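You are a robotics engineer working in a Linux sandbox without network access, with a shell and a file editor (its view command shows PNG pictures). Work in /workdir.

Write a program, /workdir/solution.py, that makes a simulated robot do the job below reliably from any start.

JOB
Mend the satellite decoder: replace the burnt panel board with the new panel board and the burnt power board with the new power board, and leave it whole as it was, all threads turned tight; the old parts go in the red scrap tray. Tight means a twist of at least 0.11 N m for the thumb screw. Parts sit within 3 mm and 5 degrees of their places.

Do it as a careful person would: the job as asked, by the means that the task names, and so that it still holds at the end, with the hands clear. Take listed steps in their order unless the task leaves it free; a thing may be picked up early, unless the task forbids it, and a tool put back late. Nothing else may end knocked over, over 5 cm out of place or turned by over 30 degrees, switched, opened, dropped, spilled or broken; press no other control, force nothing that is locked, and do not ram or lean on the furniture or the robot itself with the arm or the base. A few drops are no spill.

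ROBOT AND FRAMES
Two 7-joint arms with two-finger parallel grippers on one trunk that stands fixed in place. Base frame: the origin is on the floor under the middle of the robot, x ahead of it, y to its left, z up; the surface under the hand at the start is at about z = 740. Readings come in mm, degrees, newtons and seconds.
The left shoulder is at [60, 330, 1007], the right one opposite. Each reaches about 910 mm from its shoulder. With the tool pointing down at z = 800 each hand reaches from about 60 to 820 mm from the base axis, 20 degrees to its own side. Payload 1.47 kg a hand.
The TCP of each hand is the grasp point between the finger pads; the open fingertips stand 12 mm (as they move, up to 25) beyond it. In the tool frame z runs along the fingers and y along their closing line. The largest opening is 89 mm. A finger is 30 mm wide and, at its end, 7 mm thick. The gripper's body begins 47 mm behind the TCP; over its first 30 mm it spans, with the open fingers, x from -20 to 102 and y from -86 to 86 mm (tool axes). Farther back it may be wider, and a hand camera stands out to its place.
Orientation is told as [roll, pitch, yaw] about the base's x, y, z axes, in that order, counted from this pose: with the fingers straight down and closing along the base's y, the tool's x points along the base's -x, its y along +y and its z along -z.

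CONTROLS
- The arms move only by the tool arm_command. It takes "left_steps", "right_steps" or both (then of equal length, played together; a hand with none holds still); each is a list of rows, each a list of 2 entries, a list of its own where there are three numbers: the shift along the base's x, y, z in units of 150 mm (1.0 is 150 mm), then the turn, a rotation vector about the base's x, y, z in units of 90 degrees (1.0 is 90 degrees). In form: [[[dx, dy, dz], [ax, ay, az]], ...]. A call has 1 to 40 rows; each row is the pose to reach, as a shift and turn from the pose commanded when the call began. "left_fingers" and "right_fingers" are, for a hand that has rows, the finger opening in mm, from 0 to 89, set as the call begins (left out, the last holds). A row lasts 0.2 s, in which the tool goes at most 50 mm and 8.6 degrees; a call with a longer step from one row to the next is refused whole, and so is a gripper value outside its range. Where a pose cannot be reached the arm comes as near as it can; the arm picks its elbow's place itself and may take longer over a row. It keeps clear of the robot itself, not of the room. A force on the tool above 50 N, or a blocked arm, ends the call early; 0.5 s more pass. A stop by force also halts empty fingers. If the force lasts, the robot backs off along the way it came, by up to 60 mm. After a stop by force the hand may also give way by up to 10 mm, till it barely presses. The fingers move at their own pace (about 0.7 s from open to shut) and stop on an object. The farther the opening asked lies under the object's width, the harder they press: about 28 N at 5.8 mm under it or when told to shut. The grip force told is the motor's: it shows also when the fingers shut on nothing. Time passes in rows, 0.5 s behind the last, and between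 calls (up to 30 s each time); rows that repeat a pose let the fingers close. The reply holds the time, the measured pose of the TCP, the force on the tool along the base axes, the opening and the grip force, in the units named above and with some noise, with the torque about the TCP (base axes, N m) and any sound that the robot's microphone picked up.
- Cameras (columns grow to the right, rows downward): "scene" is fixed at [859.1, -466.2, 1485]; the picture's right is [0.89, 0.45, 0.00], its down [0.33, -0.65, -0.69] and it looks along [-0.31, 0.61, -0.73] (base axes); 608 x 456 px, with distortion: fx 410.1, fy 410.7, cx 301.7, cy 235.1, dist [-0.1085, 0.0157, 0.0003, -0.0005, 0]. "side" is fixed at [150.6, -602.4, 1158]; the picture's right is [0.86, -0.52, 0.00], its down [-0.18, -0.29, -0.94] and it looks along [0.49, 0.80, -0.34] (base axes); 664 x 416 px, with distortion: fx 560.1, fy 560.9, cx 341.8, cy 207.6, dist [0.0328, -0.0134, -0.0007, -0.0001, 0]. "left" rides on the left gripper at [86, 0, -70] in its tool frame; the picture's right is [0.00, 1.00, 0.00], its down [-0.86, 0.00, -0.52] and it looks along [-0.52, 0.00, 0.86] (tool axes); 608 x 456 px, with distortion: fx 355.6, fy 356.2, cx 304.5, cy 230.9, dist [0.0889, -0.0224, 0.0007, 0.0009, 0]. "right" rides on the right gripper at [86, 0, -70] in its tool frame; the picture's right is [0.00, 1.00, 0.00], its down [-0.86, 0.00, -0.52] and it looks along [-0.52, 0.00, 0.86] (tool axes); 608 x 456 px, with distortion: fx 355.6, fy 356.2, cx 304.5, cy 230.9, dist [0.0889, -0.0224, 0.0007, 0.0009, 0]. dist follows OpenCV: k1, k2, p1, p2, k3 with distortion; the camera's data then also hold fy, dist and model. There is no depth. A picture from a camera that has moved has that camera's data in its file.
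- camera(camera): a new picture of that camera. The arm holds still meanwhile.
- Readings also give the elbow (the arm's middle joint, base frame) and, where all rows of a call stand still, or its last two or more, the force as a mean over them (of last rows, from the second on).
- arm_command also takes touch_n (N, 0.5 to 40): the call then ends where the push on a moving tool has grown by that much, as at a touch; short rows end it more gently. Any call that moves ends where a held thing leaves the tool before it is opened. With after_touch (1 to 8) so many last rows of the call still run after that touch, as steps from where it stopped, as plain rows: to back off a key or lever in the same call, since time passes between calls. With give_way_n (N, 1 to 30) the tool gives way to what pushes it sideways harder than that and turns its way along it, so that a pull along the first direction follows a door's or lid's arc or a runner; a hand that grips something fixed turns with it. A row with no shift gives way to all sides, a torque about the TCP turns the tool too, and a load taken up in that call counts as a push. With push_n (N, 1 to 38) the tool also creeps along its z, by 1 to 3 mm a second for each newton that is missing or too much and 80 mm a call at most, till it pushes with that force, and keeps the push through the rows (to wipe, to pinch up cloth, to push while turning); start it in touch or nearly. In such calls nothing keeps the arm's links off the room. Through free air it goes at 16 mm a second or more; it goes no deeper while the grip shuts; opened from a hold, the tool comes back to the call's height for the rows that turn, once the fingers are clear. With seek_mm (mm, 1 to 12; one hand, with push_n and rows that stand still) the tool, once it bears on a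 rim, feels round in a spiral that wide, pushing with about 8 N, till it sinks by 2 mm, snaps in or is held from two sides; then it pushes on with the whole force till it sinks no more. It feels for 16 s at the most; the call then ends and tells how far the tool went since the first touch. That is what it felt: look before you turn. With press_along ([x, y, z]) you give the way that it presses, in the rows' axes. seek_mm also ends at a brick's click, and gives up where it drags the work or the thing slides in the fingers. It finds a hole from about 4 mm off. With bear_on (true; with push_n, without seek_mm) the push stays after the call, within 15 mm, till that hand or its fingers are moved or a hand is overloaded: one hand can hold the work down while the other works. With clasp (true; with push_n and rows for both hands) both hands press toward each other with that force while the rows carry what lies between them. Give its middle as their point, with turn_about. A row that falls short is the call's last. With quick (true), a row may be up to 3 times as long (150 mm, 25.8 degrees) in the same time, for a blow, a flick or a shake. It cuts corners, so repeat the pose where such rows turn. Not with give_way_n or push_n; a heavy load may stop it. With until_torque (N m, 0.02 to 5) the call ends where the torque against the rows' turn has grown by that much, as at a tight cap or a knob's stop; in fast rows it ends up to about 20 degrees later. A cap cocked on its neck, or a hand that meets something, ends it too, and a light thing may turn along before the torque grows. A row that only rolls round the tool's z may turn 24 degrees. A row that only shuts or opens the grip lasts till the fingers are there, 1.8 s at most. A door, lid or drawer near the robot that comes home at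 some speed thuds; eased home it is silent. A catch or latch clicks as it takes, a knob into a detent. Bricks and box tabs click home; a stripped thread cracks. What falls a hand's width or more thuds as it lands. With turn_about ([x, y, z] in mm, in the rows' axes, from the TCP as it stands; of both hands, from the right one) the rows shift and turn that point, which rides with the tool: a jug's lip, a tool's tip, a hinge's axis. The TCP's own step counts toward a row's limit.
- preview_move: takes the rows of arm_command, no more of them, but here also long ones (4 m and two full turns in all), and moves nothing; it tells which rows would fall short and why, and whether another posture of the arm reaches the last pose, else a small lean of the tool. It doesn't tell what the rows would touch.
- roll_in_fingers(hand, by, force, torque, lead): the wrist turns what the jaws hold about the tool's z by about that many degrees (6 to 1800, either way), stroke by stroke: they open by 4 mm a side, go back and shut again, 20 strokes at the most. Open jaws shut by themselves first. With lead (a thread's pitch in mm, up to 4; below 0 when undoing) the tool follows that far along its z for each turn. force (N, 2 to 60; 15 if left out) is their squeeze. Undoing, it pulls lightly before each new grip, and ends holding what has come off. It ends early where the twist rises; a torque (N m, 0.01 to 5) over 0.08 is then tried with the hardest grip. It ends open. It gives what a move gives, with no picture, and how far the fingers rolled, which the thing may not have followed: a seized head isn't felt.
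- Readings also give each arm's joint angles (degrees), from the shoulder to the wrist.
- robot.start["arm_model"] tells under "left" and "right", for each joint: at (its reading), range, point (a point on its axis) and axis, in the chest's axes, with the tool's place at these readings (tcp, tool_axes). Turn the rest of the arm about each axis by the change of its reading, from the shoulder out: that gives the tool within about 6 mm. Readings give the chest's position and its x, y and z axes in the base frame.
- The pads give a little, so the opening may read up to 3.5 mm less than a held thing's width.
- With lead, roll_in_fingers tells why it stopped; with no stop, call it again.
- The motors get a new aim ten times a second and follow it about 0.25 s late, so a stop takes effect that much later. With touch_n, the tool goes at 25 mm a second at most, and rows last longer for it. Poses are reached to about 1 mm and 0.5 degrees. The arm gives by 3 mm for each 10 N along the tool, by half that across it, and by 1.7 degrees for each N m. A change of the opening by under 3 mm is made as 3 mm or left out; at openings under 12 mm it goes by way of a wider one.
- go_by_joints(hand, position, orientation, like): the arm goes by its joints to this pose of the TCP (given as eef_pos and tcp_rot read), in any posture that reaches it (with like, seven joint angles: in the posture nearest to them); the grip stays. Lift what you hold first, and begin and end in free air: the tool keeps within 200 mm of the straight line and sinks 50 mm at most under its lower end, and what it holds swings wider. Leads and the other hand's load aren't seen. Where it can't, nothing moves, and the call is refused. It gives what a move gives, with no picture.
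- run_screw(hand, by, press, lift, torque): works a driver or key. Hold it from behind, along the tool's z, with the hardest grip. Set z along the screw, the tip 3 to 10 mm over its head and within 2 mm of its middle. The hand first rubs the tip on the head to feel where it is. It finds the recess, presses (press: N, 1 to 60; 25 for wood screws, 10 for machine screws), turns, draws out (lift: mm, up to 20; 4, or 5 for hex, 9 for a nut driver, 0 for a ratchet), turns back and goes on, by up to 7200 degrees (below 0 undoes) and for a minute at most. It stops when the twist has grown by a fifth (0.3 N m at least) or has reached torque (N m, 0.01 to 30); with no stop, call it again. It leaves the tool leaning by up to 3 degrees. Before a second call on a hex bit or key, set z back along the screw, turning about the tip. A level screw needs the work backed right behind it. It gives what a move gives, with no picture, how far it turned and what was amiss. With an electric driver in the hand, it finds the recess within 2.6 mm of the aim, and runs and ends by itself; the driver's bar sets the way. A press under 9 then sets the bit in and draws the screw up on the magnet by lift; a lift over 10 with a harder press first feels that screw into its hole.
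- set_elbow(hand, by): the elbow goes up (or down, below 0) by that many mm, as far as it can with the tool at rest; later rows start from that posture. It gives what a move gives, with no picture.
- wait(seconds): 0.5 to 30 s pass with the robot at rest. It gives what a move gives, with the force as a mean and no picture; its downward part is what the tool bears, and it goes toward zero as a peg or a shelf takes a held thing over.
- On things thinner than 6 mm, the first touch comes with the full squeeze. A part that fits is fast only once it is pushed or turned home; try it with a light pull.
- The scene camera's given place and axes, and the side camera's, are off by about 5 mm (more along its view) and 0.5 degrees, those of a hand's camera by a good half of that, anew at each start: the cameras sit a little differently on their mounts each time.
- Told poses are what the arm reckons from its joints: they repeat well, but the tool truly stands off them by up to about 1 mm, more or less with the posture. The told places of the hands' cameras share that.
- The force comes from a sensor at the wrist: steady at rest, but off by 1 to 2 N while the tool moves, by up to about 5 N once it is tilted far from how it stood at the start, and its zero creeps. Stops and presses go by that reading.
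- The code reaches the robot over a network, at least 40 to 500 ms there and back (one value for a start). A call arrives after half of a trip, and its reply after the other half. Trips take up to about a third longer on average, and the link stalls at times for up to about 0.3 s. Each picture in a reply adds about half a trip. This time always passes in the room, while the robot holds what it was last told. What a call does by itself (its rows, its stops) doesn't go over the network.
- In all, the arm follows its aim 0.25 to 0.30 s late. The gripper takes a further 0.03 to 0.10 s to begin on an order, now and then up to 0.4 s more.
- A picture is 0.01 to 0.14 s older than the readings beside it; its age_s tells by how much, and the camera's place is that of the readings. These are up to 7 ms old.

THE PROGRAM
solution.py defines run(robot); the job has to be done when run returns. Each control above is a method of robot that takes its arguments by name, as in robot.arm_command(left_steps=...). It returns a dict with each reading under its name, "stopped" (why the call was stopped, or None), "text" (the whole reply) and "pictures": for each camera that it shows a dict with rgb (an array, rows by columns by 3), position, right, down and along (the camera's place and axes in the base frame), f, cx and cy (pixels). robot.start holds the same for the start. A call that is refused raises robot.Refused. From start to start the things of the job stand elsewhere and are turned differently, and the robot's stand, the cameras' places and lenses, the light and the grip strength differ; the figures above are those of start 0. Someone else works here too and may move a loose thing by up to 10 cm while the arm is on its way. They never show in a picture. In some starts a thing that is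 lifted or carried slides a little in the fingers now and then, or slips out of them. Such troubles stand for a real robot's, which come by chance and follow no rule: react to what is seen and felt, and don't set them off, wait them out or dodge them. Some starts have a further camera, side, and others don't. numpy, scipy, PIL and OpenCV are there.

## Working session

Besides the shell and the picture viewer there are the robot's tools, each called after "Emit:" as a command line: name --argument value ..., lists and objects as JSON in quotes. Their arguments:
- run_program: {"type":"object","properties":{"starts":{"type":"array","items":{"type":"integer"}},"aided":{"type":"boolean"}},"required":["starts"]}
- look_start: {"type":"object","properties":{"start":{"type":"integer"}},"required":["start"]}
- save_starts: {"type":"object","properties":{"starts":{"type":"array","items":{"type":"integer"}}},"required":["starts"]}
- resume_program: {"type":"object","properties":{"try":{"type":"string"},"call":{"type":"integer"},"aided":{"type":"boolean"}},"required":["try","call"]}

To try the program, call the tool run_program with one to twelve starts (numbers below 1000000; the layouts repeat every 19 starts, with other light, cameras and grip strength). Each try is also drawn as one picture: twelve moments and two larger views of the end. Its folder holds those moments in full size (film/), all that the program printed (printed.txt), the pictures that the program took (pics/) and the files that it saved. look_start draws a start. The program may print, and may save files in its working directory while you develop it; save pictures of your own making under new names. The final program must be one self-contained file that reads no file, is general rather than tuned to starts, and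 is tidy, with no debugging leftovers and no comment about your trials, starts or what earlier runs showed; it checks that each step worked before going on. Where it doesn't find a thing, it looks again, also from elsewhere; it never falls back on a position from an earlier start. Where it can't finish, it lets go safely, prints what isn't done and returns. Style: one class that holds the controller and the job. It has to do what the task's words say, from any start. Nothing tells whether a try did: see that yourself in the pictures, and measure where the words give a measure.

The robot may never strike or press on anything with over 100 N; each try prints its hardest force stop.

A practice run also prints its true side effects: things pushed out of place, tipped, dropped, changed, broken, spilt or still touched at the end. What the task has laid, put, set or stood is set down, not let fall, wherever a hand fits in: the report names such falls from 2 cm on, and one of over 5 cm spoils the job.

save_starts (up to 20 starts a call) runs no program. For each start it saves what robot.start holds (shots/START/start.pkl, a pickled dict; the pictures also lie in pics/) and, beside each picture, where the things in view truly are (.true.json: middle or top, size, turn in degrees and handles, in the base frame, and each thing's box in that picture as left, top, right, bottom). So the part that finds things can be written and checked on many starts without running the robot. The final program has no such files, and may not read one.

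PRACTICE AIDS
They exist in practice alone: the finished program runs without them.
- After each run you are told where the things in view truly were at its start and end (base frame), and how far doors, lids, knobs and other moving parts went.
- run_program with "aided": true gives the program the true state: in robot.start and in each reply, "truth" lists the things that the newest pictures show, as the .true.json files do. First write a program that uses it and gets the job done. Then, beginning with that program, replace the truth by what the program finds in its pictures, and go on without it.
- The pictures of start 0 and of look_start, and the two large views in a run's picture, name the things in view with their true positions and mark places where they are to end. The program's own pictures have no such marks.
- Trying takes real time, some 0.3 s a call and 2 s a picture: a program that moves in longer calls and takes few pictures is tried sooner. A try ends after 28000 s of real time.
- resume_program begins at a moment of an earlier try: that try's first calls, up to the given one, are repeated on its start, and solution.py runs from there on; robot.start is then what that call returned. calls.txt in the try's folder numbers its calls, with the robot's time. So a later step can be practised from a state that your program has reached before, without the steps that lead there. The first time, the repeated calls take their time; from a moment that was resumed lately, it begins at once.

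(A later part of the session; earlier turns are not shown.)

```bash
cd /workdir && cat src/d_job.py
```

```text
# ---------------------------------------------------------------- the job

HOVER = TABLE + 150  # an empty hand moves freely above this height
CLEAR = 26  # a carried thing passes over small things at this height above the table
BENCH = on_table(450, -20, -90)  # where both hands can work on the decoder
BEHIND = 175  # how far the cover is drawn back to come free of the decoder
# Places of the cover's front edge: aside, back and turned. The cover is hardly wider than the decoder, so
# one of its sides goes on first and is laid against the decoder before the other one follows.
SLIDE_ON = ([(-4, 160, 5)],
            [(-4, 141, 5), (1.5, 141, 5), (2.2, 133, 2), (2.5, 122, 0)],
            [(0, 120, 0), (0, 3, 0)])
STROKE, PITCH = 320, 0.7
TIGHT, FIRM = 0.13, 0.2  # N m: the twist that has to be felt, and the most that a last turn may give
SEEN = 0.65  # the share of a thing's edges that has to show


def sliding(aside, back, yaw):
    """The cover's pose in the decoder's frame on its way on or off: just clear of the rear wall and the table."""
    up, tilt = np.interp(back, (34, 75, 122), (11, 7.5, 4.2)), np.interp(back, (34, 75), (0, 4))
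    return shift(aside, back - 70, up) @ turn(z=yaw) @ turn(x=-tilt) @ shift(y=70)


class Mender:
    """Drives the two arms and does the job. A step that goes wrong raises RuntimeError and is tried again."""

    def __init__(self, robot):
        self.robot, self.reading = robot, robot.start
        self.arms = {hand: arm_of(robot.start, hand) for hand in HANDS}
        self.gains, self.mounts, self.held = {}, {}, {}
        self.sags = dict.fromkeys(HANDS, 0.0)  # how far each hand truly is under its told place
        self.case, self.cover = vented("decoder", DECODER), vented("cover", COVER)
        self.plug, self.screw, self.tray = link_plug(), thumb_screw(), part("scrap tray", TRAY, level=True)
        self.old_panel = panel_board("burnt panel board", "brown", (0, -115), (190, -115))
        self.new_panel = panel_board("new panel board", "green", (-170, -115), (0, -115))
        self.old_power = power_board("burnt power board", "brown", (175, 18))
        self.new_power = power_board("new power board", "yellow", (-185, 18))
        self.boards = [self.old_panel, self.new_panel, self.old_power, self.new_power]
        self.parts = [self.case, self.cover, self.plug, self.tray, *self.boards]
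        for item in (self.cover, self.plug, self.old_panel, self.old_power):
            item.inside = True
        self.home = self.clutter = self.edge = None
        self.misses = []  # poses of the tool at which a grip has failed since the last good one
        self.strokes_left = dict.fromkeys(HOLES, 8)

    # ------------------------------------------------------------ moving

    def tool(self, hand):
        pose = shift(*self.reading[hand + "_eef_pos"]) @ shift(z=-self.sags[hand])
        pose[:3, :3] = Rotation.from_euler("xyz", self.reading[hand + "_tcp_rot"], degrees=True).as_matrix()
        return pose @ DOWN

    def angles(self, hand):
        return np.array(self.reading[hand + "_joint angles"])

    def opening(self, hand):
        return self.reading[hand + "_grip_width"]

    def load(self, hand):
        return -self.reading[hand + "_wrist_force"][2]

    def command(self, hand, steps, fingers=None, **options):
        """Play steps (a shift and a rotation vector each); returns why the arm stopped early, if it did."""
        options[hand + "_steps"] = (np.array(steps, float) / [[150], [90]]).tolist()
        if fingers is not None:
            options[hand + "_fingers"] = fingers
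        self.reading = self.robot.arm_command(**options)
        return self.reading["stopped"]

    def follow(self, hand, poses, fingers=None, **options):
        start = self.tool(hand)
        steps = [((pose - start)[:3, 3], turn_of(pose @ inverse(start))) for pose in poses]
        return self.command(hand, steps + steps[-1:], fingers, **options)

    def set_fingers(self, hand, opening):
        self.command(hand, np.zeros((1, 2, 3)), opening)

    def move(self, hand, goal, fingers=None, pace=40):
        stopped = self.follow(hand, poses_between(self.tool(hand), goal, pace), fingers)
        require(not stopped, stopped)

    def feel(self, hand, goal, force, pace=4):
        """Move on till the tool is there or touches something; returns how far it stays off."""
        self.follow(hand, poses_between(self.tool(hand), goal, pace), touch_n=force)
        return length((goal - self.tool(hand))[:3, 3])

    def lower(self, hand, goal, force, beyond=5, pace=2.5):
        """Line up over the goal and sink till the tool bears on something; returns its height over the goal."""
        height = (self.tool(hand) - goal)[2, 3]
        heights = np.linspace(height, -beyond, int(np.clip((height + beyond) / pace + 2, 2, 39)))
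        self.follow(hand, [shift(z=z) @ goal for z in heights[1:]], touch_n=force)
        return (self.tool(hand) - goal)[2, 3]

    def true_up(self, hand, goal):
        """Give the tool the goal's very heading, by rocking it: the arm leaves out a turn that is very small."""
        for _ in range(6):
            if abs(yaw_of(goal @ inverse(self.tool(hand)))) > 0.15:
                over = shift(z=(self.tool(hand) - goal)[2, 3]) @ goal
                self.follow(hand, [over @ turn(x=1.5), over])
        return shift(*goal[:3, 3]) @ axes_of(self.tool(hand))

    def rise(self, hand, height=HOVER):
        if self.tool(hand)[2, 3] < height - 5:
            self.move(hand, at_least(height, self.tool(hand)))

    def swing(self, hand, goal):
        """Go by the joints to a pose, or a little way from it toward an easy one if it is just out of reach."""
        easy = shift(500, 300 * SIDE[hand], goal[2, 3]) @ turn(z=yaw_of(goal @ DOWN)) @ DOWN
        for goal in [goal, *poses_between(goal, easy, 15)[:6]]:
            angles = posture(self.arms[hand], goal)
            if angles is not None:
                break
        require(angles is not None, f"the {hand} arm cannot reach its goal")
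        orientation = Rotation.from_matrix((goal @ DOWN)[:3, :3]).as_euler("xyz", degrees=True)
        self.reading = self.robot.go_by_joints(hand=hand, position=goal[:3, 3].tolist(),
                                               orientation=orientation.tolist(), like=angles.tolist())
        require(not self.reading["stopped"], self.reading["stopped"])

    def travel(self, hand, goal):
        """Go by the joints, well above the table, to a pose up there; higher up if there is no such way."""
        self.rise(hand)
        try:
            self.swing(hand, goal)
        except self.robot.Refused:
            self.rise(hand, HOVER + 70)
            self.swing(hand, goal @ shift(z=-70))
            self.move(hand, goal)

    def park(self, hand):
        goal = sight((450, 370 * SIDE[hand], TABLE), 455, 45 * SIDE[hand], -18)
        if not close(self.tool(hand), goal, 10, 5):
            self.travel(hand, goal)

    def strain(self, hand, *poses):
        """How awkward it is for a hand to take these poses one after the other."""
        arm, cost = self.arms[hand], 0.0
        before, ease = self.angles(hand), 50 if hand in self.held else 120
        for pose in poses:
            angles = posture(arm, pose)
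            if angles is None:
                return np.inf
            camera = apply(pose, (102, 0, -47))
            cost += max(25 - leeway(arm, angles), 0) + (twist(arm, before, angles) / ease) ** 2
            cost += 0.3 * max(length((camera - BENCH[:3, 3])[:2] / (1, 2)) - 220, 0) + max(TABLE + 60 - camera[2], 0)
            before, ease = angles, 50
        return cost

    # ------------------------------------------------------------ looking

    def view(self, hand):
        picture = self.robot.camera(camera=hand)["pictures"][hand]
        if hand not in self.gains:
            self.gains[hand] = white_balance(picture["rgb"])
        view = view_of(picture, self.gains[hand], self.mounts.get(hand, np.eye(4)), self.opening(hand))
        view.eye[2, 3] -= self.sags[hand]
        return view

    def look(self, hand, point, distance, yaws=range(0, 360, 30), leans=(0, 20)):
        """Turn a hand's camera on a point; returns whether the arm can do that."""
        goals = [sight(point, distance, yaw, lean) for yaw, lean in product(yaws, leans)]
        costs = [self.strain(hand, goal) + 30 * length(goal[:2, 2]) for goal in goals]
        if min(costs) == np.inf:
            return False
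        self.travel(hand, goals[np.argmin(costs)])
        if hand not in self.held and self.opening(hand) < 80:
            self.set_fingers(hand, 89)
        return True

    def survey(self, ahead=450):
        """Pictures of the whole table; notes where it is not bare."""
        views = []
        for hand in HANDS:
            self.park(OTHER[hand])
            self.look(hand, (ahead, 110 * SIDE[hand], TABLE), 455, [10 * SIDE[hand]], [-21])
            views.append(self.view(hand))
            self.park(hand)
            views.append(self.view(hand))
        self.clutter = np.max([plan([view], "table", 0) for view in views], 0) <= 0
        return views

    def where(self, item):
        return self.case.pose @ item.seat if item.inside else item.pose

    def others(self, item):
        """The other things that are known to lie about."""
        return [other for other in self.parts
                if other is not item and other.pose is not None and not other.inside and other.grip is None]

    def candidates(self, views, item):
        alike = [area(other.shape, other.pose) for other in self.others(item)
                 if other.shape.paint[0] == item.shape.paint[0]]
        return candidates(views, item, np.any(alike, 0))

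    def scenery(self, item, pose):
        """Models of the other things that are near an item at this pose."""
        near = area(item.shape, pose, 110)
        return [model(other.shape, other.pose) for other in self.others(item)
                if (near & area(other.shape, other.pose)).any()]

    def hints(self, item):
        """Where to look for a thing: where it was last, then wherever the table shows its like."""
        if item.pose is not None:
            yield floating(item, item.pose, 0)
        for ahead in (450, 380):
            yield from self.candidates(self.survey(ahead), item)[:3]

    def at_decoder(self, item, pose):
        return (area(item.shape, pose, 15) & area(self.case.shape, self.case.pose)).any()

    def in_place(self, item):
        off = inverse(self.case.pose @ item.seat) @ item.pose
        if item is self.cover:
            off[0, 3] /= 4  # its sides leave it no play, but hide the decoder's own
        return close(off, np.eye(4), 3.2, 4)

    def inspect(self, hand, item, pose):
        """Look closely for a thing near this pose, from all round if it may not lie flat; is it there?"""
        small = item.shape.high.max() < 90
        for _ in range(3):
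            aim, distance = middle_of(item, pose), 235 if small else 330
            fallen = item.paint == "brown" or (item.in_hand is not None and small)
            plain = item.level or not (fallen or self.at_decoder(item, pose))
            sides = [range(0, 360, 30)] if plain else [(yaw - 15, yaw + 15) for yaw in (0, 120, 240)]
            views = [self.view(hand) for yaws in sides if self.look(hand, aim, distance, yaws)]
            if not views:
                break
            poses, scenery = [pose] if plain else [pose, self.case.pose @ item.seat], self.scenery(item, pose)
            if fallen and len(views) > 1:
                thing = (recognise_plug if item is self.plug else recognise_fallen)(views, item, poses, scenery)
            else:
                thing = recognise(views, item, poses + self.candidates(views[:1], item)[:4], scenery)
            if thing.score < SEEN:
                break
            pose = thing.pose
            if length(middle_of(item, pose) - aim) < 50:
                item.pose, item.view = pose, views[-1]
                return True
        return False

    def find(self, hand, item):
        """Make sure that a thing's pose is known from a close look."""
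        item = self.case if item.inside else item
        if item.view is None:
            require(any(self.inspect(hand, item, pose) for pose in self.hints(item)),
                    f"the {item.name} is nowhere to be seen")
            if item is not self.case and self.in_place(item):
                self.set_inside(item, item is not self.plug)

    def confirm(self, hand, item):
        """Check from where the hand is that a thing still lies where it was found, and refine its pose."""
        item = self.case if item.inside else item
        view, thing, scenery = self.view(hand), model(item.shape, item.pose, LOOSE), self.scenery(item, item.pose)
        if not item.level:
            fit([view, item.view], [thing, *scenery], REACHES[2:])
        thing.slack = NUDGED
        fit([view], [thing, *scenery])
        require(thing.score > (0.5 if item.paint == "brown" else SEEN), f"the {item.name} is not where it was")
        item.pose = thing.pose

    def calibrate(self, hand):
        """Find a hand's true height by touching the decoder, and its camera's true place by looking from all round."""
        if hand in self.mounts:
            return
        self.park(OTHER[hand])
        self.find(hand, self.case)
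        standing = on_table(*self.case.pose[:2, 3], yaw_of(self.case.pose))
        views, bearing = [], bearing_of(self.arms[hand], standing[:3, 3])
        touch = on_table(*standing[:2, 3], bearing + 180) @ shift(z=VENT_TOP + TIP) @ DOWN
        self.travel(hand, at_least(HOVER, touch))
        self.move(hand, shift(z=12) @ touch, 0, pace=12)
        sag = self.lower(hand, touch, 3, beyond=9, pace=1)
        require(abs(sag) < 6, "the decoder is not under the fingers")
        self.sags[hand] += sag
        for yaw in bearing + SIDE[hand] * np.array([30, 120, 240, 330]):
            self.look(hand, middle_of(self.case, standing), 300, (yaw - 20, yaw, yaw + 20))
            views.append(self.view(hand))
            views[-1].slack = SAME_ARM
            self.clutter &= plan(views[-1:], "table", 0) <= 0
        thing = model(self.case.shape, standing, FLAT)
        mount = fit(views, [thing], REACHES, MOUNTED)
        require(thing.score > 0.75, "the decoder did not stay in place while it was measured")
        self.mounts[hand], self.case.pose = mount, thing.pose

    def measure(self, hand, item, thing):
        """Measure a part against the decoder in the pictures of both hands."""
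        views = [self.view(hand), self.view(OTHER[hand])]
        views[1].slack = OTHER_ARM
        case, scenery = model(self.case.shape, self.case.pose, KNOWN), self.scenery(self.case, self.case.pose)
        if item is self.cover:
            case, scenery = model(shape(*SHELL), self.case.pose, BRUSHED), []
            fit(views[:1], [thing, model(case.shape, case.pose)], REACHES[2:])
< truncated lines 293-581 >
... the {item.name}'s edge")
        self.held[taker], item.grip, item.in_hand = self.held.pop(giver), top, inverse(top.pose)
        self.set_fingers(giver, edges.opening)
        self.move(giver, self.tool(giver) @ shift(z=-80))
        self.park(giver)
        self.check_hold(taker)

    # ------------------------------------------------------------ the thumb screws

    def reach_screw(self, hand, hole, way):
        """Put the open fingers round a screw's head, with the wrist wound up for a stroke."""
        self.park(OTHER[hand])
        self.find(hand, self.case)
        grip = (*hole, SCREW_TOP + 14)
        wound = turn(z=bearing_of(self.arms[hand], apply(self.case.pose, grip)) + 180 - way * STROKE / 2) @ DOWN
        self.travel(hand, shift(*apply(self.case.pose, grip) + (0, 0, 130)) @ wound)
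        self.confirm(hand, self.case)
        goal = shift(*apply(self.case.pose, grip)) @ wound
        self.move(hand, shift(z=24) @ goal, 28, pace=30)
        require(self.feel(hand, goal, 4) < 3, "something is in the way of the fingers at the screw")

    def stroke(self, hand, way, fingers, **options):
        """Set the fingers, then turn along the thread: 1 undoes, -1 does up."""
        shares = way * np.clip(np.arange(-3, 15) / 14, 0, 1)
        stopped = self.command(hand, [((0, 0, k * PITCH * STROKE / 360), (0, 0, k * STROKE)) for k in shares],
                               fingers, **options)
        require(options or not stopped, stopped)
        require(fingers or abs(self.opening(hand) - 16) < 3, "the screw's head is not between the fingers")
        return stopped

    def unscrew(self, hand, hole):
        """Undo a screw and leave it standing in the cover's hole."""
        self.reach_screw(hand, hole, 1)
        if not self.strokes_left[hole]:  # one that has dropped back into its thread needs a turn inward first
            self.stroke(hand, 1, 28)
            self.stroke(hand, -1, 0)
            self.strokes_left[hole] = 2
        while self.strokes_left[hole]:
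            self.stroke(hand, 1, 0)
            self.strokes_left[hole] -= 1
            if self.strokes_left[hole]:
                self.stroke(hand, -1, 28)
        self.set_fingers(hand, 28)

    def roll(self, hand, by, torque):
        """Do up a screw with the hardest grip; returns whether the twist has risen to this torque."""
        self.reading = self.robot.roll_in_fingers(hand=hand, by=by, torque=torque, lead=PITCH)
        return "rose to the torque" in self.reading["text"]

    def supports(self):
        """Models of what a stray screw can lie on, besides the table."""
        return [model(ROOF, self.case.pose), model(TRAY, self.tray.pose)]

    def spot_screw(self, hand, point):
        """Look straight down for a screw near a point; is it there?"""
        self.park(OTHER[hand])
        if not self.look(hand, point, 250, leans=[-21]):
            return False
        self.screw.view = self.view(hand)
        self.screw.pose = recognise_screw(self.screw.view, point, self.supports())
        return self.screw.pose is not None

    def in_a_hole(self):
        screw = inverse(self.case.pose) @ self.screw.pose
        return screw[2, 0] > 0.5 and length(screw[:2, 3] - HOLES, axis=1).min() < 6

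    def find_screw(self):
        """Search for a screw that has jumped out of the cover; returns the hand that has seen it."""
        taken = [area(board.shape, board.pose, 6) for board in self.boards if not board.inside]
        for point in islice(glints(self.survey(), self.supports(), np.any(taken, 0)), 5):
            hand = HANDS[int(point[1] < 0)]
            if self.spot_screw(hand, point) and not self.in_a_hole():
                return hand
        return None

    def take_screw(self, hand):
        """Lay the stray screw out on a free part of the table, then take its head from behind."""
        screw, grip = self.screw, self.screw.grips[-1]
        ready = on_table(500, 250 * SIDE[hand], -90 * SIDE[hand])
        spot = self.free_spot(hand, part("room", shape(("any", -130, 30, -60, 60, 0, 1))), ready, 15, 250)
        spot = floating(screw, spot @ turn(y=-15), 0)  # tip up, so that it cannot come to rest on its tip
        self.pick(hand, screw, [spot])
        require(screw.grip.pose[1, 1] ** 2 > 0.99 > screw.pose[2, 0], "the screw has to be laid down and gripped anew")
        self.carry(hand, spot)
        self.set_down(hand, spot)
        require(self.spot_screw(hand, spot[:3, 3]) and close(screw.pose, spot, 25, 35), "the screw has rolled away")
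        goal = screw.pose @ grip.pose
        self.travel(hand, at_least(HOVER, goal))
        self.move(hand, shift(z=30) @ goal, grip.opening, pace=20)
        require(self.feel(hand, goal, 3) < 3, "something is in the way of the fingers at the screw")
        self.take_hold(hand, screw, grip)

    def set_screw_in(self, hand, hole):
        """Turn the held screw upright, feel its tip into a hole of the cover and leave it standing there."""
        goals = [shift(*hole, SCREW_TOP) @ turn(z=yaw) @ turn(y=90) @ inverse(self.screw.in_hand)
                 for yaw in range(0, 360, 45)]
        goal = min(goals, key=lambda goal: self.strain(hand, self.case.pose @ goal) - length(goal[:2, 3]) / 2)
        self.travel(hand, at_least(HOVER + 30, self.case.pose @ goal))
        self.confirm(hand, self.case)
        heights = []
        for aside in [(0, -8), *sorted(product(np.linspace(-3, 3, 5), repeat=2), key=length)]:
            self.move(hand, self.case.pose @ shift(*aside, 8) @ goal, pace=15)
            heights.append(self.lower(hand, self.case.pose @ shift(*aside) @ goal, 2.5, pace=1))
            self.check_hold(hand)
            if heights[-1] < heights[0] - 1.3:
                return self.let_go(hand)
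        raise RuntimeError("the screw does not go into its hole")

    def tighten(self, hole, hand="right"):
        self.find(hand, self.case)
        if not (self.spot_screw(hand, apply(self.case.pose, (*hole, SCREW_TOP))) and self.in_a_hole()):
            finder = self.find_screw()
            if finder:
                self.take_screw(finder)
                self.set_screw_in(finder, hole)
        self.reach_screw(hand, hole, -1)
        for _ in range(9):
            if self.stroke(hand, -1, 0, until_torque=0.08):
                break
            self.stroke(hand, 1, 28)
        require(any(self.roll(hand, 720, TIGHT) for _ in range(3)), "the screw has not come tight")
        self.roll(hand, 60, FIRM)

    # ------------------------------------------------------------ the steps

    def look_round(self):
        views = self.survey()
        self.edge = near_edge(views)
        for item in (self.case, self.tray, self.new_panel, self.new_power):
            item.pose = next(iter(self.candidates(views, item)), None)
        require(self.case.pose is not None, "no decoder is to be seen")

    def move_decoder(self, wanted, *leeway):
        hand = min(HANDS, key=lambda hand: self.easiest_grip(hand, self.case, [wanted])[0])
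        self.calibrate(hand)
        self.find(hand, self.case)
        if self.home is None:
            self.home = self.case.pose
        goal = self.free_spot(hand, self.case, wanted, *leeway)
        self.pick(hand, self.case, [goal])
        self.carry(hand, goal)
        self.set_down(hand, goal)
        self.find(hand, self.case)
        require(close(self.case.pose, goal, 8, 5), "the decoder does not stand where it was put")

    def fetch_decoder(self):
        bench = shift(max(self.edge + 195 - BENCH[0, 3], 0)) @ BENCH
        self.move_decoder(bench, 45, 150, shape(*DECODER.boxes, *repainted(COVER, "any", (0, BEHIND, 0))))

    def return_decoder(self):
        self.survey()
        self.move_decoder(self.home, 0, 40)

    def cover_spot(self):
        return self.free_spot("right", self.cover, self.case.pose @ shift(y=BEHIND), 5, 400)

    def take_cover_off(self, hand="right"):
        self.park(OTHER[hand])
        self.find(hand, self.cover)
        if self.cover.inside:
            for hole in HOLES:
                self.unscrew(hand, hole)
        self.pick(hand, self.cover, [self.cover_spot()])
        if self.cover.inside:
            start = self.tool(hand)
            self.move(hand, shift(z=8) @ start, pace=3)
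            if self.load(hand) > 3.8:
                self.lower(hand, start, 8)
                raise RuntimeError("a screw still holds the cover")
            self.set_inside(self.cover, False)
        self.carry_cover(hand, self.cover_spot())
        self.set_down(hand, self.cover_spot(), leeway=8)
        self.case.view = None

    def pull_plug(self, hand="right"):
        helper = OTHER[hand]
        self.find(hand, self.case)
        self.find(hand, self.plug)
        spot = self.free_spot(hand, self.plug, on_table(490, -240, -90))
        self.pick_upright(hand, self.plug, spot)
        if self.plug.inside:
            press = self.case.pose @ shift(-57, 17, 37.6) @ turn(z=90) @ turn(x=-35) @ DOWN @ shift(z=-24)
            press = min((press, press @ turn(z=180)), key=lambda pose: self.strain(helper, pose))
            self.travel(helper, press @ shift(z=-100))
            self.move(helper, shift(z=12) @ press, 0, pace=20)
            require(abs(self.lower(helper, press, 5)) < 6, "the decoder is not under the hand that holds it down")
            self.move(helper, shift(z=-6) @ self.tool(helper), pace=2)
            self.take_out(hand)
            self.move(helper, shift(z=30) @ self.tool(helper) @ shift(z=-80))
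            self.park(helper)
            self.carry_along(hand, -1)
        self.carry(hand, spot)
        self.set_down(hand, spot)

    def bare_floor(self, view):
        """The cells of the tray's floor on which nothing lies."""
        return area(TRAY_FLOOR, self.tray.pose) & (plan([view], "red", 4) >= 0)

    def scrap(self, item, hand="right"):
        self.park(OTHER[hand])
        self.find(hand, self.tray)
        if item is self.old_power and item.inside and len(self.misses) > 1:  # it may have been pushed off its pins
            self.set_inside(item, False)
        self.find(hand, item)
        pose = self.where(item)
        if (np.abs(middle_of(item, inverse(self.tray.pose) @ pose)) < (85, 55, 25)).all():
            return
        bare = self.bare_floor(self.tray.view)
        lying = turn(z=-yaw_of(pose)) @ shift(*-middle_of(item, pose)) @ pose
        places = [floating(item, self.tray.pose @ shift(x, y) @ turn(z=yaw) @ lying, 4)
                  for x, y, yaw in product((-50, -20, 20, 50), (-30, 0, 30), range(0, 360, 90))]
        places = [place for place in places
                  if (np.abs(corners_of(item, inverse(self.tray.pose) @ place))[:, :2] < (88, 58)).all()]
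        self.pick(hand, item, places)
        if item.inside:
            self.take_out(hand)
            self.carry_along(hand)
        place = min(places, key=lambda place: -400 * bare[area(item.shape, place, 4)].mean()
                    + self.strain(hand, shift(z=5) @ self.skimming(item, place, 30) @ inverse(item.in_hand)))
        self.carry(hand, place)
        view, around = self.view(hand), area(item.shape, place, 40) & bare
        floor = np.insert(CELLS[around], 2, TABLE + 4, 1)
        hidden = cast(view.eye[:3, 3], floor, [model(item.shape, item.pose)])[1] < 1
        require(np.mean(self.bare_floor(view)[around] | hidden) > 0.7, "the tray is not where it was")
        self.set_down(hand, place, leeway=20)
        self.tray.view = None
        self.find(hand, self.tray)
        require(self.bare_floor(self.tray.view).sum() < bare.sum() - 60, f"the {item.name} is not in the tray")

    def put_in(self, item, hand):
        self.park(OTHER[hand])
        self.find(hand, item)
        if item.inside:
            return
        if not self.at_decoder(item, item.pose):
            if item is self.cover:
                self.case.view = None  # the cover will hide the decoder, so this hand measures it beforehand
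            self.find(hand, self.case)
        if item is self.new_panel:
            self.hand_over(hand)
            self.seat(OTHER[hand])
        else:
            self.pick_upright(hand, item, self.case.pose @ item.seat)
            self.seat(hand)

    def clear_hands(self):
        """Put down what the hands hold, draw them back, and take no thing's place for granted any more."""
        for hand in sorted(HANDS, key=lambda hand: hand in self.held):
            item = self.held.get(hand)
            if item is None:
                self.set_fingers(hand, min(self.opening(hand) + 14, 89))
                if self.tool(hand)[2, 3] < HOVER - 5:
                    self.move(hand, self.tool(hand) @ shift(z=-60))
            elif item.inside or not self.has_hold(hand):
                self.let_go(hand)
            elif item is self.cover:
                self.carry_cover(hand, self.cover_spot())
                self.set_down(hand, self.cover_spot(), leeway=np.inf)
            else:
                self.lay_aside(hand)
            self.park(hand)
        for item in self.parts:
            item.view = None

    def steps(self):
        return [("find the decoder", self.look_round),
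                ("bring the decoder within reach of both hands", self.fetch_decoder),
                *[(f"set up the {hand} camera", self.calibrate, hand) for hand in HANDS],
                ("take the cover off", self.take_cover_off),
                ("pull the link plug", self.pull_plug),
                ("put the burnt panel board in the tray", self.scrap, self.old_panel),
                ("fit the new panel board", self.put_in, self.new_panel, "left"),
                ("put the link plug back", self.put_in, self.plug, "right"),
                ("put the burnt power board in the tray", self.scrap, self.old_power),
                ("fit the new power board", self.put_in, self.new_power, "left"),
                ("put the cover back", self.put_in, self.cover, "right"),
                *[(f"tighten thumb screw {number}", self.tighten, hole) for number, hole in enumerate(HOLES, 1)],
                ("put the decoder back where it stood", self.return_decoder),
                ("draw the hands clear", self.clear_hands)]

    def attempt(self, name, action, *arguments):
        try:
            action(*arguments)
            return True
        except (RuntimeError, ValueError, self.robot.Refused) as trouble:
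            print(f"Trying to {name}: {trouble}")
            return False

    def mend(self):
        steps = self.steps()
        for done, step in enumerate(steps):
            for _ in range(12):
                if self.attempt(*step):
                    break
                for _ in range(3):
                    if self.attempt("draw the hands clear", self.clear_hands):
                        break
            else:
                print("Not done:", "; ".join(name for name, *_ in steps[done:]))
                return
        print("The decoder is mended.")


def run(robot):
    Mender(robot).mend()
```

```bash
cd /workdir && sed -n 130,290p src/a_head.py; sed -n 105,200p src/b_vision.py
```

```text
def both_sides(paint, x0, x1, *rest):
    return (paint, x0, x1, *rest), (paint, -x0, -x1, *rest)


# The decoder's frame: the origin lies on the table under the vent, y points to the screws' side.
SHELL = (("grey", -109.7, 109.7, -71, 69.7, 3, 5),
         *both_sides("grey", 108, 110, -71, 69.7, 3, 24),
         ("grey", -109.7, 109.7, 67.3, 69.8, 3, 44.4),
         ("grey", -113.6, 113.6, -75.3, -70.9, 4, 47),
         ("any", -118, 118, -79, 74, 0, 4.9))
BASE = shape(*SHELL,
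             *both_sides("any", 91, 105, 52, 66, 5, 45),
             *both_sides("grey", 56, 66.5, -51, -41, 5, 29),
             ("green", -3.5, 91.5, -30.5, 54.5, 8.6, 10.1),
             ("white", 28.3, 71.7, 24.3, 49.7, 20.1, 20.2),
             ("white", 27.9, 52.1, -26, -16, 30.7, 30.8))
# Stand-offs and capacitors in the decoder (x, y, top): too small to measure, but they can be in a finger's way.
STUDS = shape(*[("any", x - 3.5, x + 3.5, y - 3.5, y + 3.5, 5, top) for x, y, top in (
    (-86, 0, 21), (-86, 36, 15), (-24, 0, 15), (-24, 36, 21), (16, -13, 18), (48, 0, 18), (68, -8, 16), (81, 19, 18))])
COVER = shape(("grey", -114, 114, -69.7, 73.9, 45, 47),
              *both_sides("grey", 112, 114, -69.7, 73.9, 10, 47),
              ("grey", -50, 50, -20, 20, 47, 59),
              *[("slot", x - 1.15, x + 1.15, -14.15, 14.15, 59, 59.1) for x in range(-42, 43, 6)],
              *both_sides("any", 88, 108, 49, 69, 47, 66))
DECODER = shape(*SHELL, *COVER.boxes)
ROOF = shape(("grey", -118, 118, -79, 78, 45, 47), *COVER.boxes[1:4])  # as far as a stray screw can overhang the cover
PANEL = shape(("green", -62.5, 62.5, -0.8, 0.8, -14, 14),
              ("any", -31.5, 5.5, -7.8, -0.8, -8, 8),
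              ("any", 9, 52, -7, -0.8, -7.5, 6))
CAPACITORS = ((-26, 9.3), (-19.2, -15.2), (23.5, -3), (22.3, -15.7))
POWER = shape(("yellow", -35, 35, -22.5, 22.5, 0, 1.6),
              ("dark", -11.7, 11.9, -7.7, 7.7, 1.6, 23.6),
              ("any", -8.5, 8.5, -11.5, 11.5, 4, 21),
              *[("any", x - 4, x + 4, y - 4, y + 4, 1.6, 13.6) for x, y in CAPACITORS])
PLUG = shape(("blue", -12, 12, -30, 6, 18.6, 20.6),
             ("blue", -12, 12, -6, 6, 9, 18.6),
             ("blue", -12, 12, -30, -28, 13, 18.6),
             ("blue", -12, 12, -22, -20, 13, 18.6),
             ("any", -9, 9, -1.5, 1.5, 0, 9))
TRAY = shape(("red", -97, 97, -67, 67, 0, 3),
             *both_sides("red", 97, 99.6, -69.6, 69.6, 0, 27.8),
             *[("red", -99.6, 99.6, 67 * side, 69.6 * side, 0, 27.8) for side in (1, -1)])
TRAY_FLOOR = shape(("red", -88, 88, -58, 58, 0, 4))
TOO_LOW = shape(("any", 0, 1000, -1000, 1000, -50, 2))  # fingertips get no hold this near to the table
# A thumb screw's frame: x runs from the middle of its head to its tip; z is up when it lies on its side.
SCREW = shape(("steel", -6, 6, -8, 8, -8, 8), ("steel", 6, 16, -2, 2, -2, 2))
HOLES = ((-98, 59), (98, 59))
SCREW_TOP, VENT_TOP = 61, 59


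def repainted(body, paint, place=(0, 0, 0)):
    """The boxes of a body in one paint, moved to a place."""
    return [(paint, *np.add(box[1:], np.repeat(place, 2))) for box in body.boxes]


def grip_at(pose, width, opening, shut=0, cost=0, lean=np.eye(4)):
    """A pose of the tool on a part, the part's width there, and how far the fingers open and shut.

    lean: how the tool has to lean so that the part comes to lie flat when it is laid aside.
    """
    return SimpleNamespace(pose=pose, width=width, opening=opening, shut=shut, cost=cost, lean=lean)


def grips_from_above(place, yaw, *fingers):
    return [grip_at(shift(*place) @ turn(z=yaw + half) @ DOWN, *fingers) for half in (0, 180)]


def part(name, body, grips=(), seat=(0, 0, 0), entry=0, rests=(np.eye(4),), marks=(), mark_size=1, route=(),
         level=False):
    """A thing of the job.

    seat: its place in the decoder. entry: how far above that it first can touch.
    rests: the ways it can lie. marks: spots of strong contrast that tell its two ends apart.
    route: places in the decoder's frame by which it is carried, to keep it over the bare table where that can be.
    level: whether it is sure to stand flat on the table.
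    """
    return SimpleNamespace(name=name, shape=body, paint=body.boxes[0][0], grips=grips, seat=shift(*seat),
                           entry=entry, rests=rests, marks=np.reshape(marks, (-1, 3)), mark_size=mark_size,
                           route=route, level=level, pose=None, view=None, inside=False, grip=None, in_hand=None)


def panel_board(name, paint, *route):
    grips = []
    for roll, x in product((0, -25, 25, 180, 155, 205), (0, -40, 40)):
        grips += [grip_at(turn(x=roll) @ shift(x, 0, 33.2) @ turn(z=half) @ DOWN, 2.6, 18 if roll else 13,
                          cost=abs(x) + 60 * bool(roll), lean=turn(x=35)) for half in (0, 180)]
    for face, end in product((0, 180), repeat=2):
        side = turn(z=face) @ turn(y=end)
        grips += [grip_at(side @ shift(x, 19) @ turn(x=90), 28.2, 38, 23, abs(x - 47)) for x in (8, 20, 32, 45, 55)]
        grips += [grip_at(side @ turn(x=roll) @ shift(x, 20.5) @ turn(x=90), 28.2, 33, 23,
                          50 + abs(x - 47) / 3 + 4 * abs(roll)) for x, roll in product(range(-66, 67, 11), (-8, 0, 8))]
    grips.append(grip_at(shift(-13, -25.7) @ turn(y=180) @ turn(x=-90), 14, 22, 8))  # by the display
    pads = ((5.1, -6.2), (55.2, -1.4), (46.5, -1.3), (40, -8), (35.4, 7.3), (35.8, -7.4), (-5.8, -1.5), (-39.5, 3.7))
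    marks = [(x, 0.8, z) for x, z in pads] + list(product((-27, -19, -11), [-7.8], (-5.5, 5.5)))
    return part(name, shape(repainted(PANEL, paint)[0], *PANEL.boxes[1:]), grips,
                (0, -46, 25.8), 18, [turn(x=roll) for roll in (90, -90, 0)], marks, 2, route)


def power_board(name, paint, *route):
    by_the_transformer = grips_from_above((0, 0, 39), 90, 24, 36)
    by_the_ends = [grip_at(turn(z=end) @ turn(y=roll) @ shift(z=13) @ DOWN, 70, 84, 65, 3 * roll, turn(y=50))
                   for end, roll in product((90, -90), range(60, 200, 10))]
    plate, core = repainted(POWER, paint)[0], repainted(POWER, "grey" if paint == "brown" else "dark")[1]
    return part(name, shape(plate, core, *POWER.boxes[2:]), by_the_transformer + by_the_ends, (-55, 18.2, 15.2), 6,
                marks=[(-19.2, -15.2, 4), (-19.2, -15.2, 9), (-26, -7.3, 3)], mark_size=3.5, route=route)


def vented(name, body):
    return part(name, body, grips_from_above((0, 0, 73), 0, 40, 64), (0.2, -0.4, 0), 4,
                marks=[(-94, 55, 50), (94, 55, 50)], mark_size=7, level=body is DECODER)


def link_plug():
    grips = grips_from_above((0, -2, 36), 90, 24, 36)
    for side, roll in product(range(0, 360, 90), (25, 50, 75, 100, 130)):
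        width, places = (24, (-12, -26, 0)) if side % 180 else (36, (-12,))
        tool = turn(z=side) @ turn(y=roll) @ shift(-3, 0, max(21.5, 15 + roll / 15)) @ DOWN
        cost, lean = max(150 + roll, 3.5 * roll), turn(y=min(roll, 65))
        grips += [grip_at(shift(0, y, 16) @ tool, width, width + 9, 0, cost + abs(y + 12), lean) for y in places]
    # Shallow grips for tight corners (place of the fingertips, roll, yaw, width): on its back, on its side, upright.
    pinches = [((0, 0, 4.7), 160, 0, 3), ((0, 0, 7), 180, 0, 3), ((0, 0, 7), 180, 90, 18),
               ((0, -25, 17), 180, 0, 10), ((0, -25, 17), 180, 90, 24),
               ((6, -12, 17), 90, 0, 36), ((5, -31, 16.8), 90, 90, 7.6), ((4, 0, 10.3), 90, 90, 20.6),
               ((11, -12, 17), 10, 0, 36)]
    for ((x, y, z), roll, yaw, width), side, half in product(pinches, (1, -1), (1, -1)):
        tips = shift(side * x, y, z) @ turn(y=side * roll) @ turn(z=yaw + 90 - 90 * half)
        lean, cost = (turn(y=min(roll, 65)), 220 + roll) if side == half and yaw == 0 else (np.eye(4), 550)
        grips += [grip_at(tips @ shift(aside, 0, TIP) @ DOWN, width, width + 8, 0, cost + 2 * abs(aside), lean)
                  for aside in ([0] if roll % 90 else (0, -9, 9))]
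    return part("link plug", PLUG, grips, (39.8, -21, 22.5), 8.5, [turn(x=21), turn(y=90)],
                route=[(160, 25), (45, 25)])


def thumb_screw():
    across = [grip_at(shift(x, 0, 19) @ turn(z=half) @ DOWN, 16, 27, cost=5 * abs(x))
              for x, half in product((0, -10, 10), (0, 180))]
    lengthwise = [grip for y in (-10, 10) for grip in grips_from_above((5, y, 18), 90, 22.5, 32, 0, 100)]
    beside_the_vent = grips_from_above((0, 0, 4 + TIP), 90, 13, 22, 0, 200)
    head_down = [grip_at(turn(x=roll) @ turn(y=90) @ shift(-11, 0, 21) @ DOWN, 16, 27, lean=turn(y=65))
                 for roll in range(0, 360, 30)]
    from_behind = grip_at(shift(-2, 0, -6.5) @ turn(z=180) @ turn(y=65) @ DOWN @ shift(15, 0, -TIP), 16, 27)
    return part("thumb screw", SCREW, [*across, *lengthwise, *beside_the_vent, *head_down, from_behind])


def grips_at(item, pose):
    """The grips of an item that come from above, more or less, when it lies like this."""
    return [grip for grip in item.grips if (pose @ grip.pose)[2, 2] < -0.68]


def corners_of(item, pose):
    return apply(pose, item.shape.corners.reshape(-1, 3))


def middle_of(item, pose):
    corners = corners_of(item, pose)
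    return (corners.min(0) + corners.max(0)) / 2


def floating(item, pose, height):
    """The pose, moved up or down till the item's lowest point is that high over the table."""
    return shift(z=TABLE + height - corners_of(item, pose)[:, 2].min()) @ pose
    misses = np.array(list(product((-1.2, 0, 1.2), (-1.2, 0, 1.2), [0])))
    points = (points[points[:, 2] < TABLE + 62] + misses[:, None]).reshape(-1, 3)
    depths = 100 - 100 * cast(points + (0, 0, 100), points, things)[1].reshape(len(misses), -1)
    return np.clip((depths.max(1, initial=0) - 1) / 5, 0, 1).mean()


def outline(view, thing, things):
    """Points of a thing's edges at which the view shows one paint next to another."""
    eye = view.eye[:3, 3]
    points = apply(thing.pose, thing.shape.points)
    ways = thing.shape.ways @ thing.pose[:3, :3].T
    pixels, depth = project(view, points)
    keep = sample(view.open, pixels[None])[0] > 0.99
    slant = length(np.cross(ways, unit(points - eye)), axis=1)
    keep &= (slant > 0.25) & (slant * thing.shape.sizes * view.focal[0] / depth > 3.5)
    keep &= cast(eye, points, things)[1] > 1 - 0.3 / depth
    points, ways, depth = points[keep], ways[keep], depth[keep]
    across = unit(np.cross(ways, points - eye))
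    step = across * (depth / view.focal[0])[:, None]
    far_a, a, b, far_b = (cast(eye, points + k * step, things)[0] for k in (1.5, 0.1, -0.1, -1.5))
    known = (a != PAINT["any"]) & (b != PAINT["any"]) | (a == PAINT["blue"]) | (b == PAINT["blue"])
    keep = (a != b) & (a == far_a) & (b == far_b) & known  # blue stands out against anything
    tone = np.array([np.log(colour) - np.log(colour).mean() + bright for colour, bright in PAINTS.values()])
    back = inverse(thing.pose)
    return SimpleNamespace(points=apply(back, points[keep]), ways=ways[keep] @ back[:3, :3].T,
                           across=across[keep] @ back[:3, :3].T, contrast=unit(tone[a[keep]] - tone[b[keep]]),
                           fine=(a[keep] == PAINT["slot"]) | (b[keep] == PAINT["slot"]),
                           dull=thing.shape.paint[0] == PAINT["brown"])


def edge_gaps(view, pose, edges, reach):
    """How many pixels each edge lies beside its place, how that changes per mm, and which were found."""
    points = apply(pose, edges.points)
    pixels, depth = project(view, points)
    slopes = np.stack([project(view, points + 0.01 * axis)[0] - pixels for axis in np.eye(3)], 1) / 0.01
    along = unit(np.einsum("ni,nij->nj", edges.ways @ pose[:3, :3].T, slopes) + 1e-9)
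    normal = along[:, ::-1] * (1, -1)
    normal *= np.sign(np.einsum("ni,nij,nj->n", edges.across @ pose[:3, :3].T, slopes, normal))[:, None]
    span = np.maximum(reach * view.focal[0] / depth, 3.0)
    steps = np.linspace(-1.4, 1.4, 43)
    line = pixels[:, None] + steps[:, None] * (span[:, None] * normal)[:, None]
    colours = sum(sample(view.image, line + k * along[:, None]) for k in (-2, -1, 0, 1, 2)) / 5
    if reach > 2 or edges.dull:
        colours = 100 * np.log(colours + 15)  # so that edges in shadow count as much as lit ones
    rise = 7.5 * ndimage.gaussian_filter1d(np.einsum("nsc,nc->ns", colours, edges.contrast), 3, order=1)
    rise *= sample(view.open, line) > 0.99
    before, here, after = rise[:, 5:-7], rise[:, 6:-6], rise[:, 7:-5]
    peaks = here * (here > before) * (here >= after) * (before != 0) * (after != 0)
    best = np.arange(len(points)), (peaks * (1 - 0.5 * steps[6:-6] ** 2)).argmax(1)
    between = 0.5 * (after[best] - before[best]) / np.maximum(2 * here[best] - before[best] - after[best], 1e-6)
    gaps = (steps[6:-6][best[1]] + np.clip(between, -1, 1) * (steps[1] - steps[0])) * span
    found = (peaks[best] > 2.5) & (~edges.fine | (reach < 3))
    return gaps, np.einsum("nij,nj->ni", slopes, normal), found, span


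def leverage(frame, points, slopes):
    """Pixels per mm and per degree when the points move with a frame, along and about its axes."""
    slopes = slopes @ frame[:3, :3]
    return np.hstack([slopes, np.radians(np.cross(apply(inverse(frame), points), slopes))])


def model(body, pose, slack=FIXED, axes=np.eye(4)):
    return SimpleNamespace(shape=body, pose=pose, slack=slack, axes=axes_of(axes), score=0.0)


def fit(views, things, reaches=REACHES[1:], mount_slack=FIXED):
    """Move things and cameras, each within its slack, till the things' edges lie on the pictures'.

    Sets pose and score (the share of its edges that was found) of each thing and returns the
    correction of the mount that all the views have in common.
    """
    movers = [*things, *views]
    slack = np.concatenate([mover.slack for mover in movers] + [np.broadcast_to(mount_slack, 6)])
    moved, mount, edges = np.zeros(len(slack)), np.eye(4), {}
    for stage, reach in enumerate(reaches):
        rows, gaps, spans = [np.zeros((0, len(slack)))], [[]], [[]]
        hits = [[] for _ in things]
        frames = [shift(*thing.pose[:3, 3]) @ thing.axes for thing in things]
        for (v, view), (t, thing) in product(enumerate(views, len(things)), enumerate(things)):
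            if thing.slack is FIXED:
                continue
            if stage % 3 == 0:
                edges[v, t] = outline(view, thing, things)
            if not len(edges[v, t].points):
                continue
            gap, slopes, found, span = edge_gaps(view, thing.pose, edges[v, t], reach)
            hits[t] += list((found * np.where(np.abs(gap) < 0.4 * span, 1, 0.5))[~edges[v, t].fine])
            points = apply(thing.pose, edges[v, t].points[found])
            row = np.zeros((len(points), len(slack)))
            row[:, 6 * t:6 * t + 6] = leverage(frames[t], points, slopes[found])
            row[:, 6 * v:6 * v + 6] = row[:, -6:] = -leverage(view.eye, points, slopes[found])
            rows.append(row)
            gaps.append(gap[found])
            spans.append(span[found])
        rows, gaps, spans = np.vstack(rows), np.concatenate(gaps), np.concatenate(spans)
        change = np.zeros(len(slack))
```

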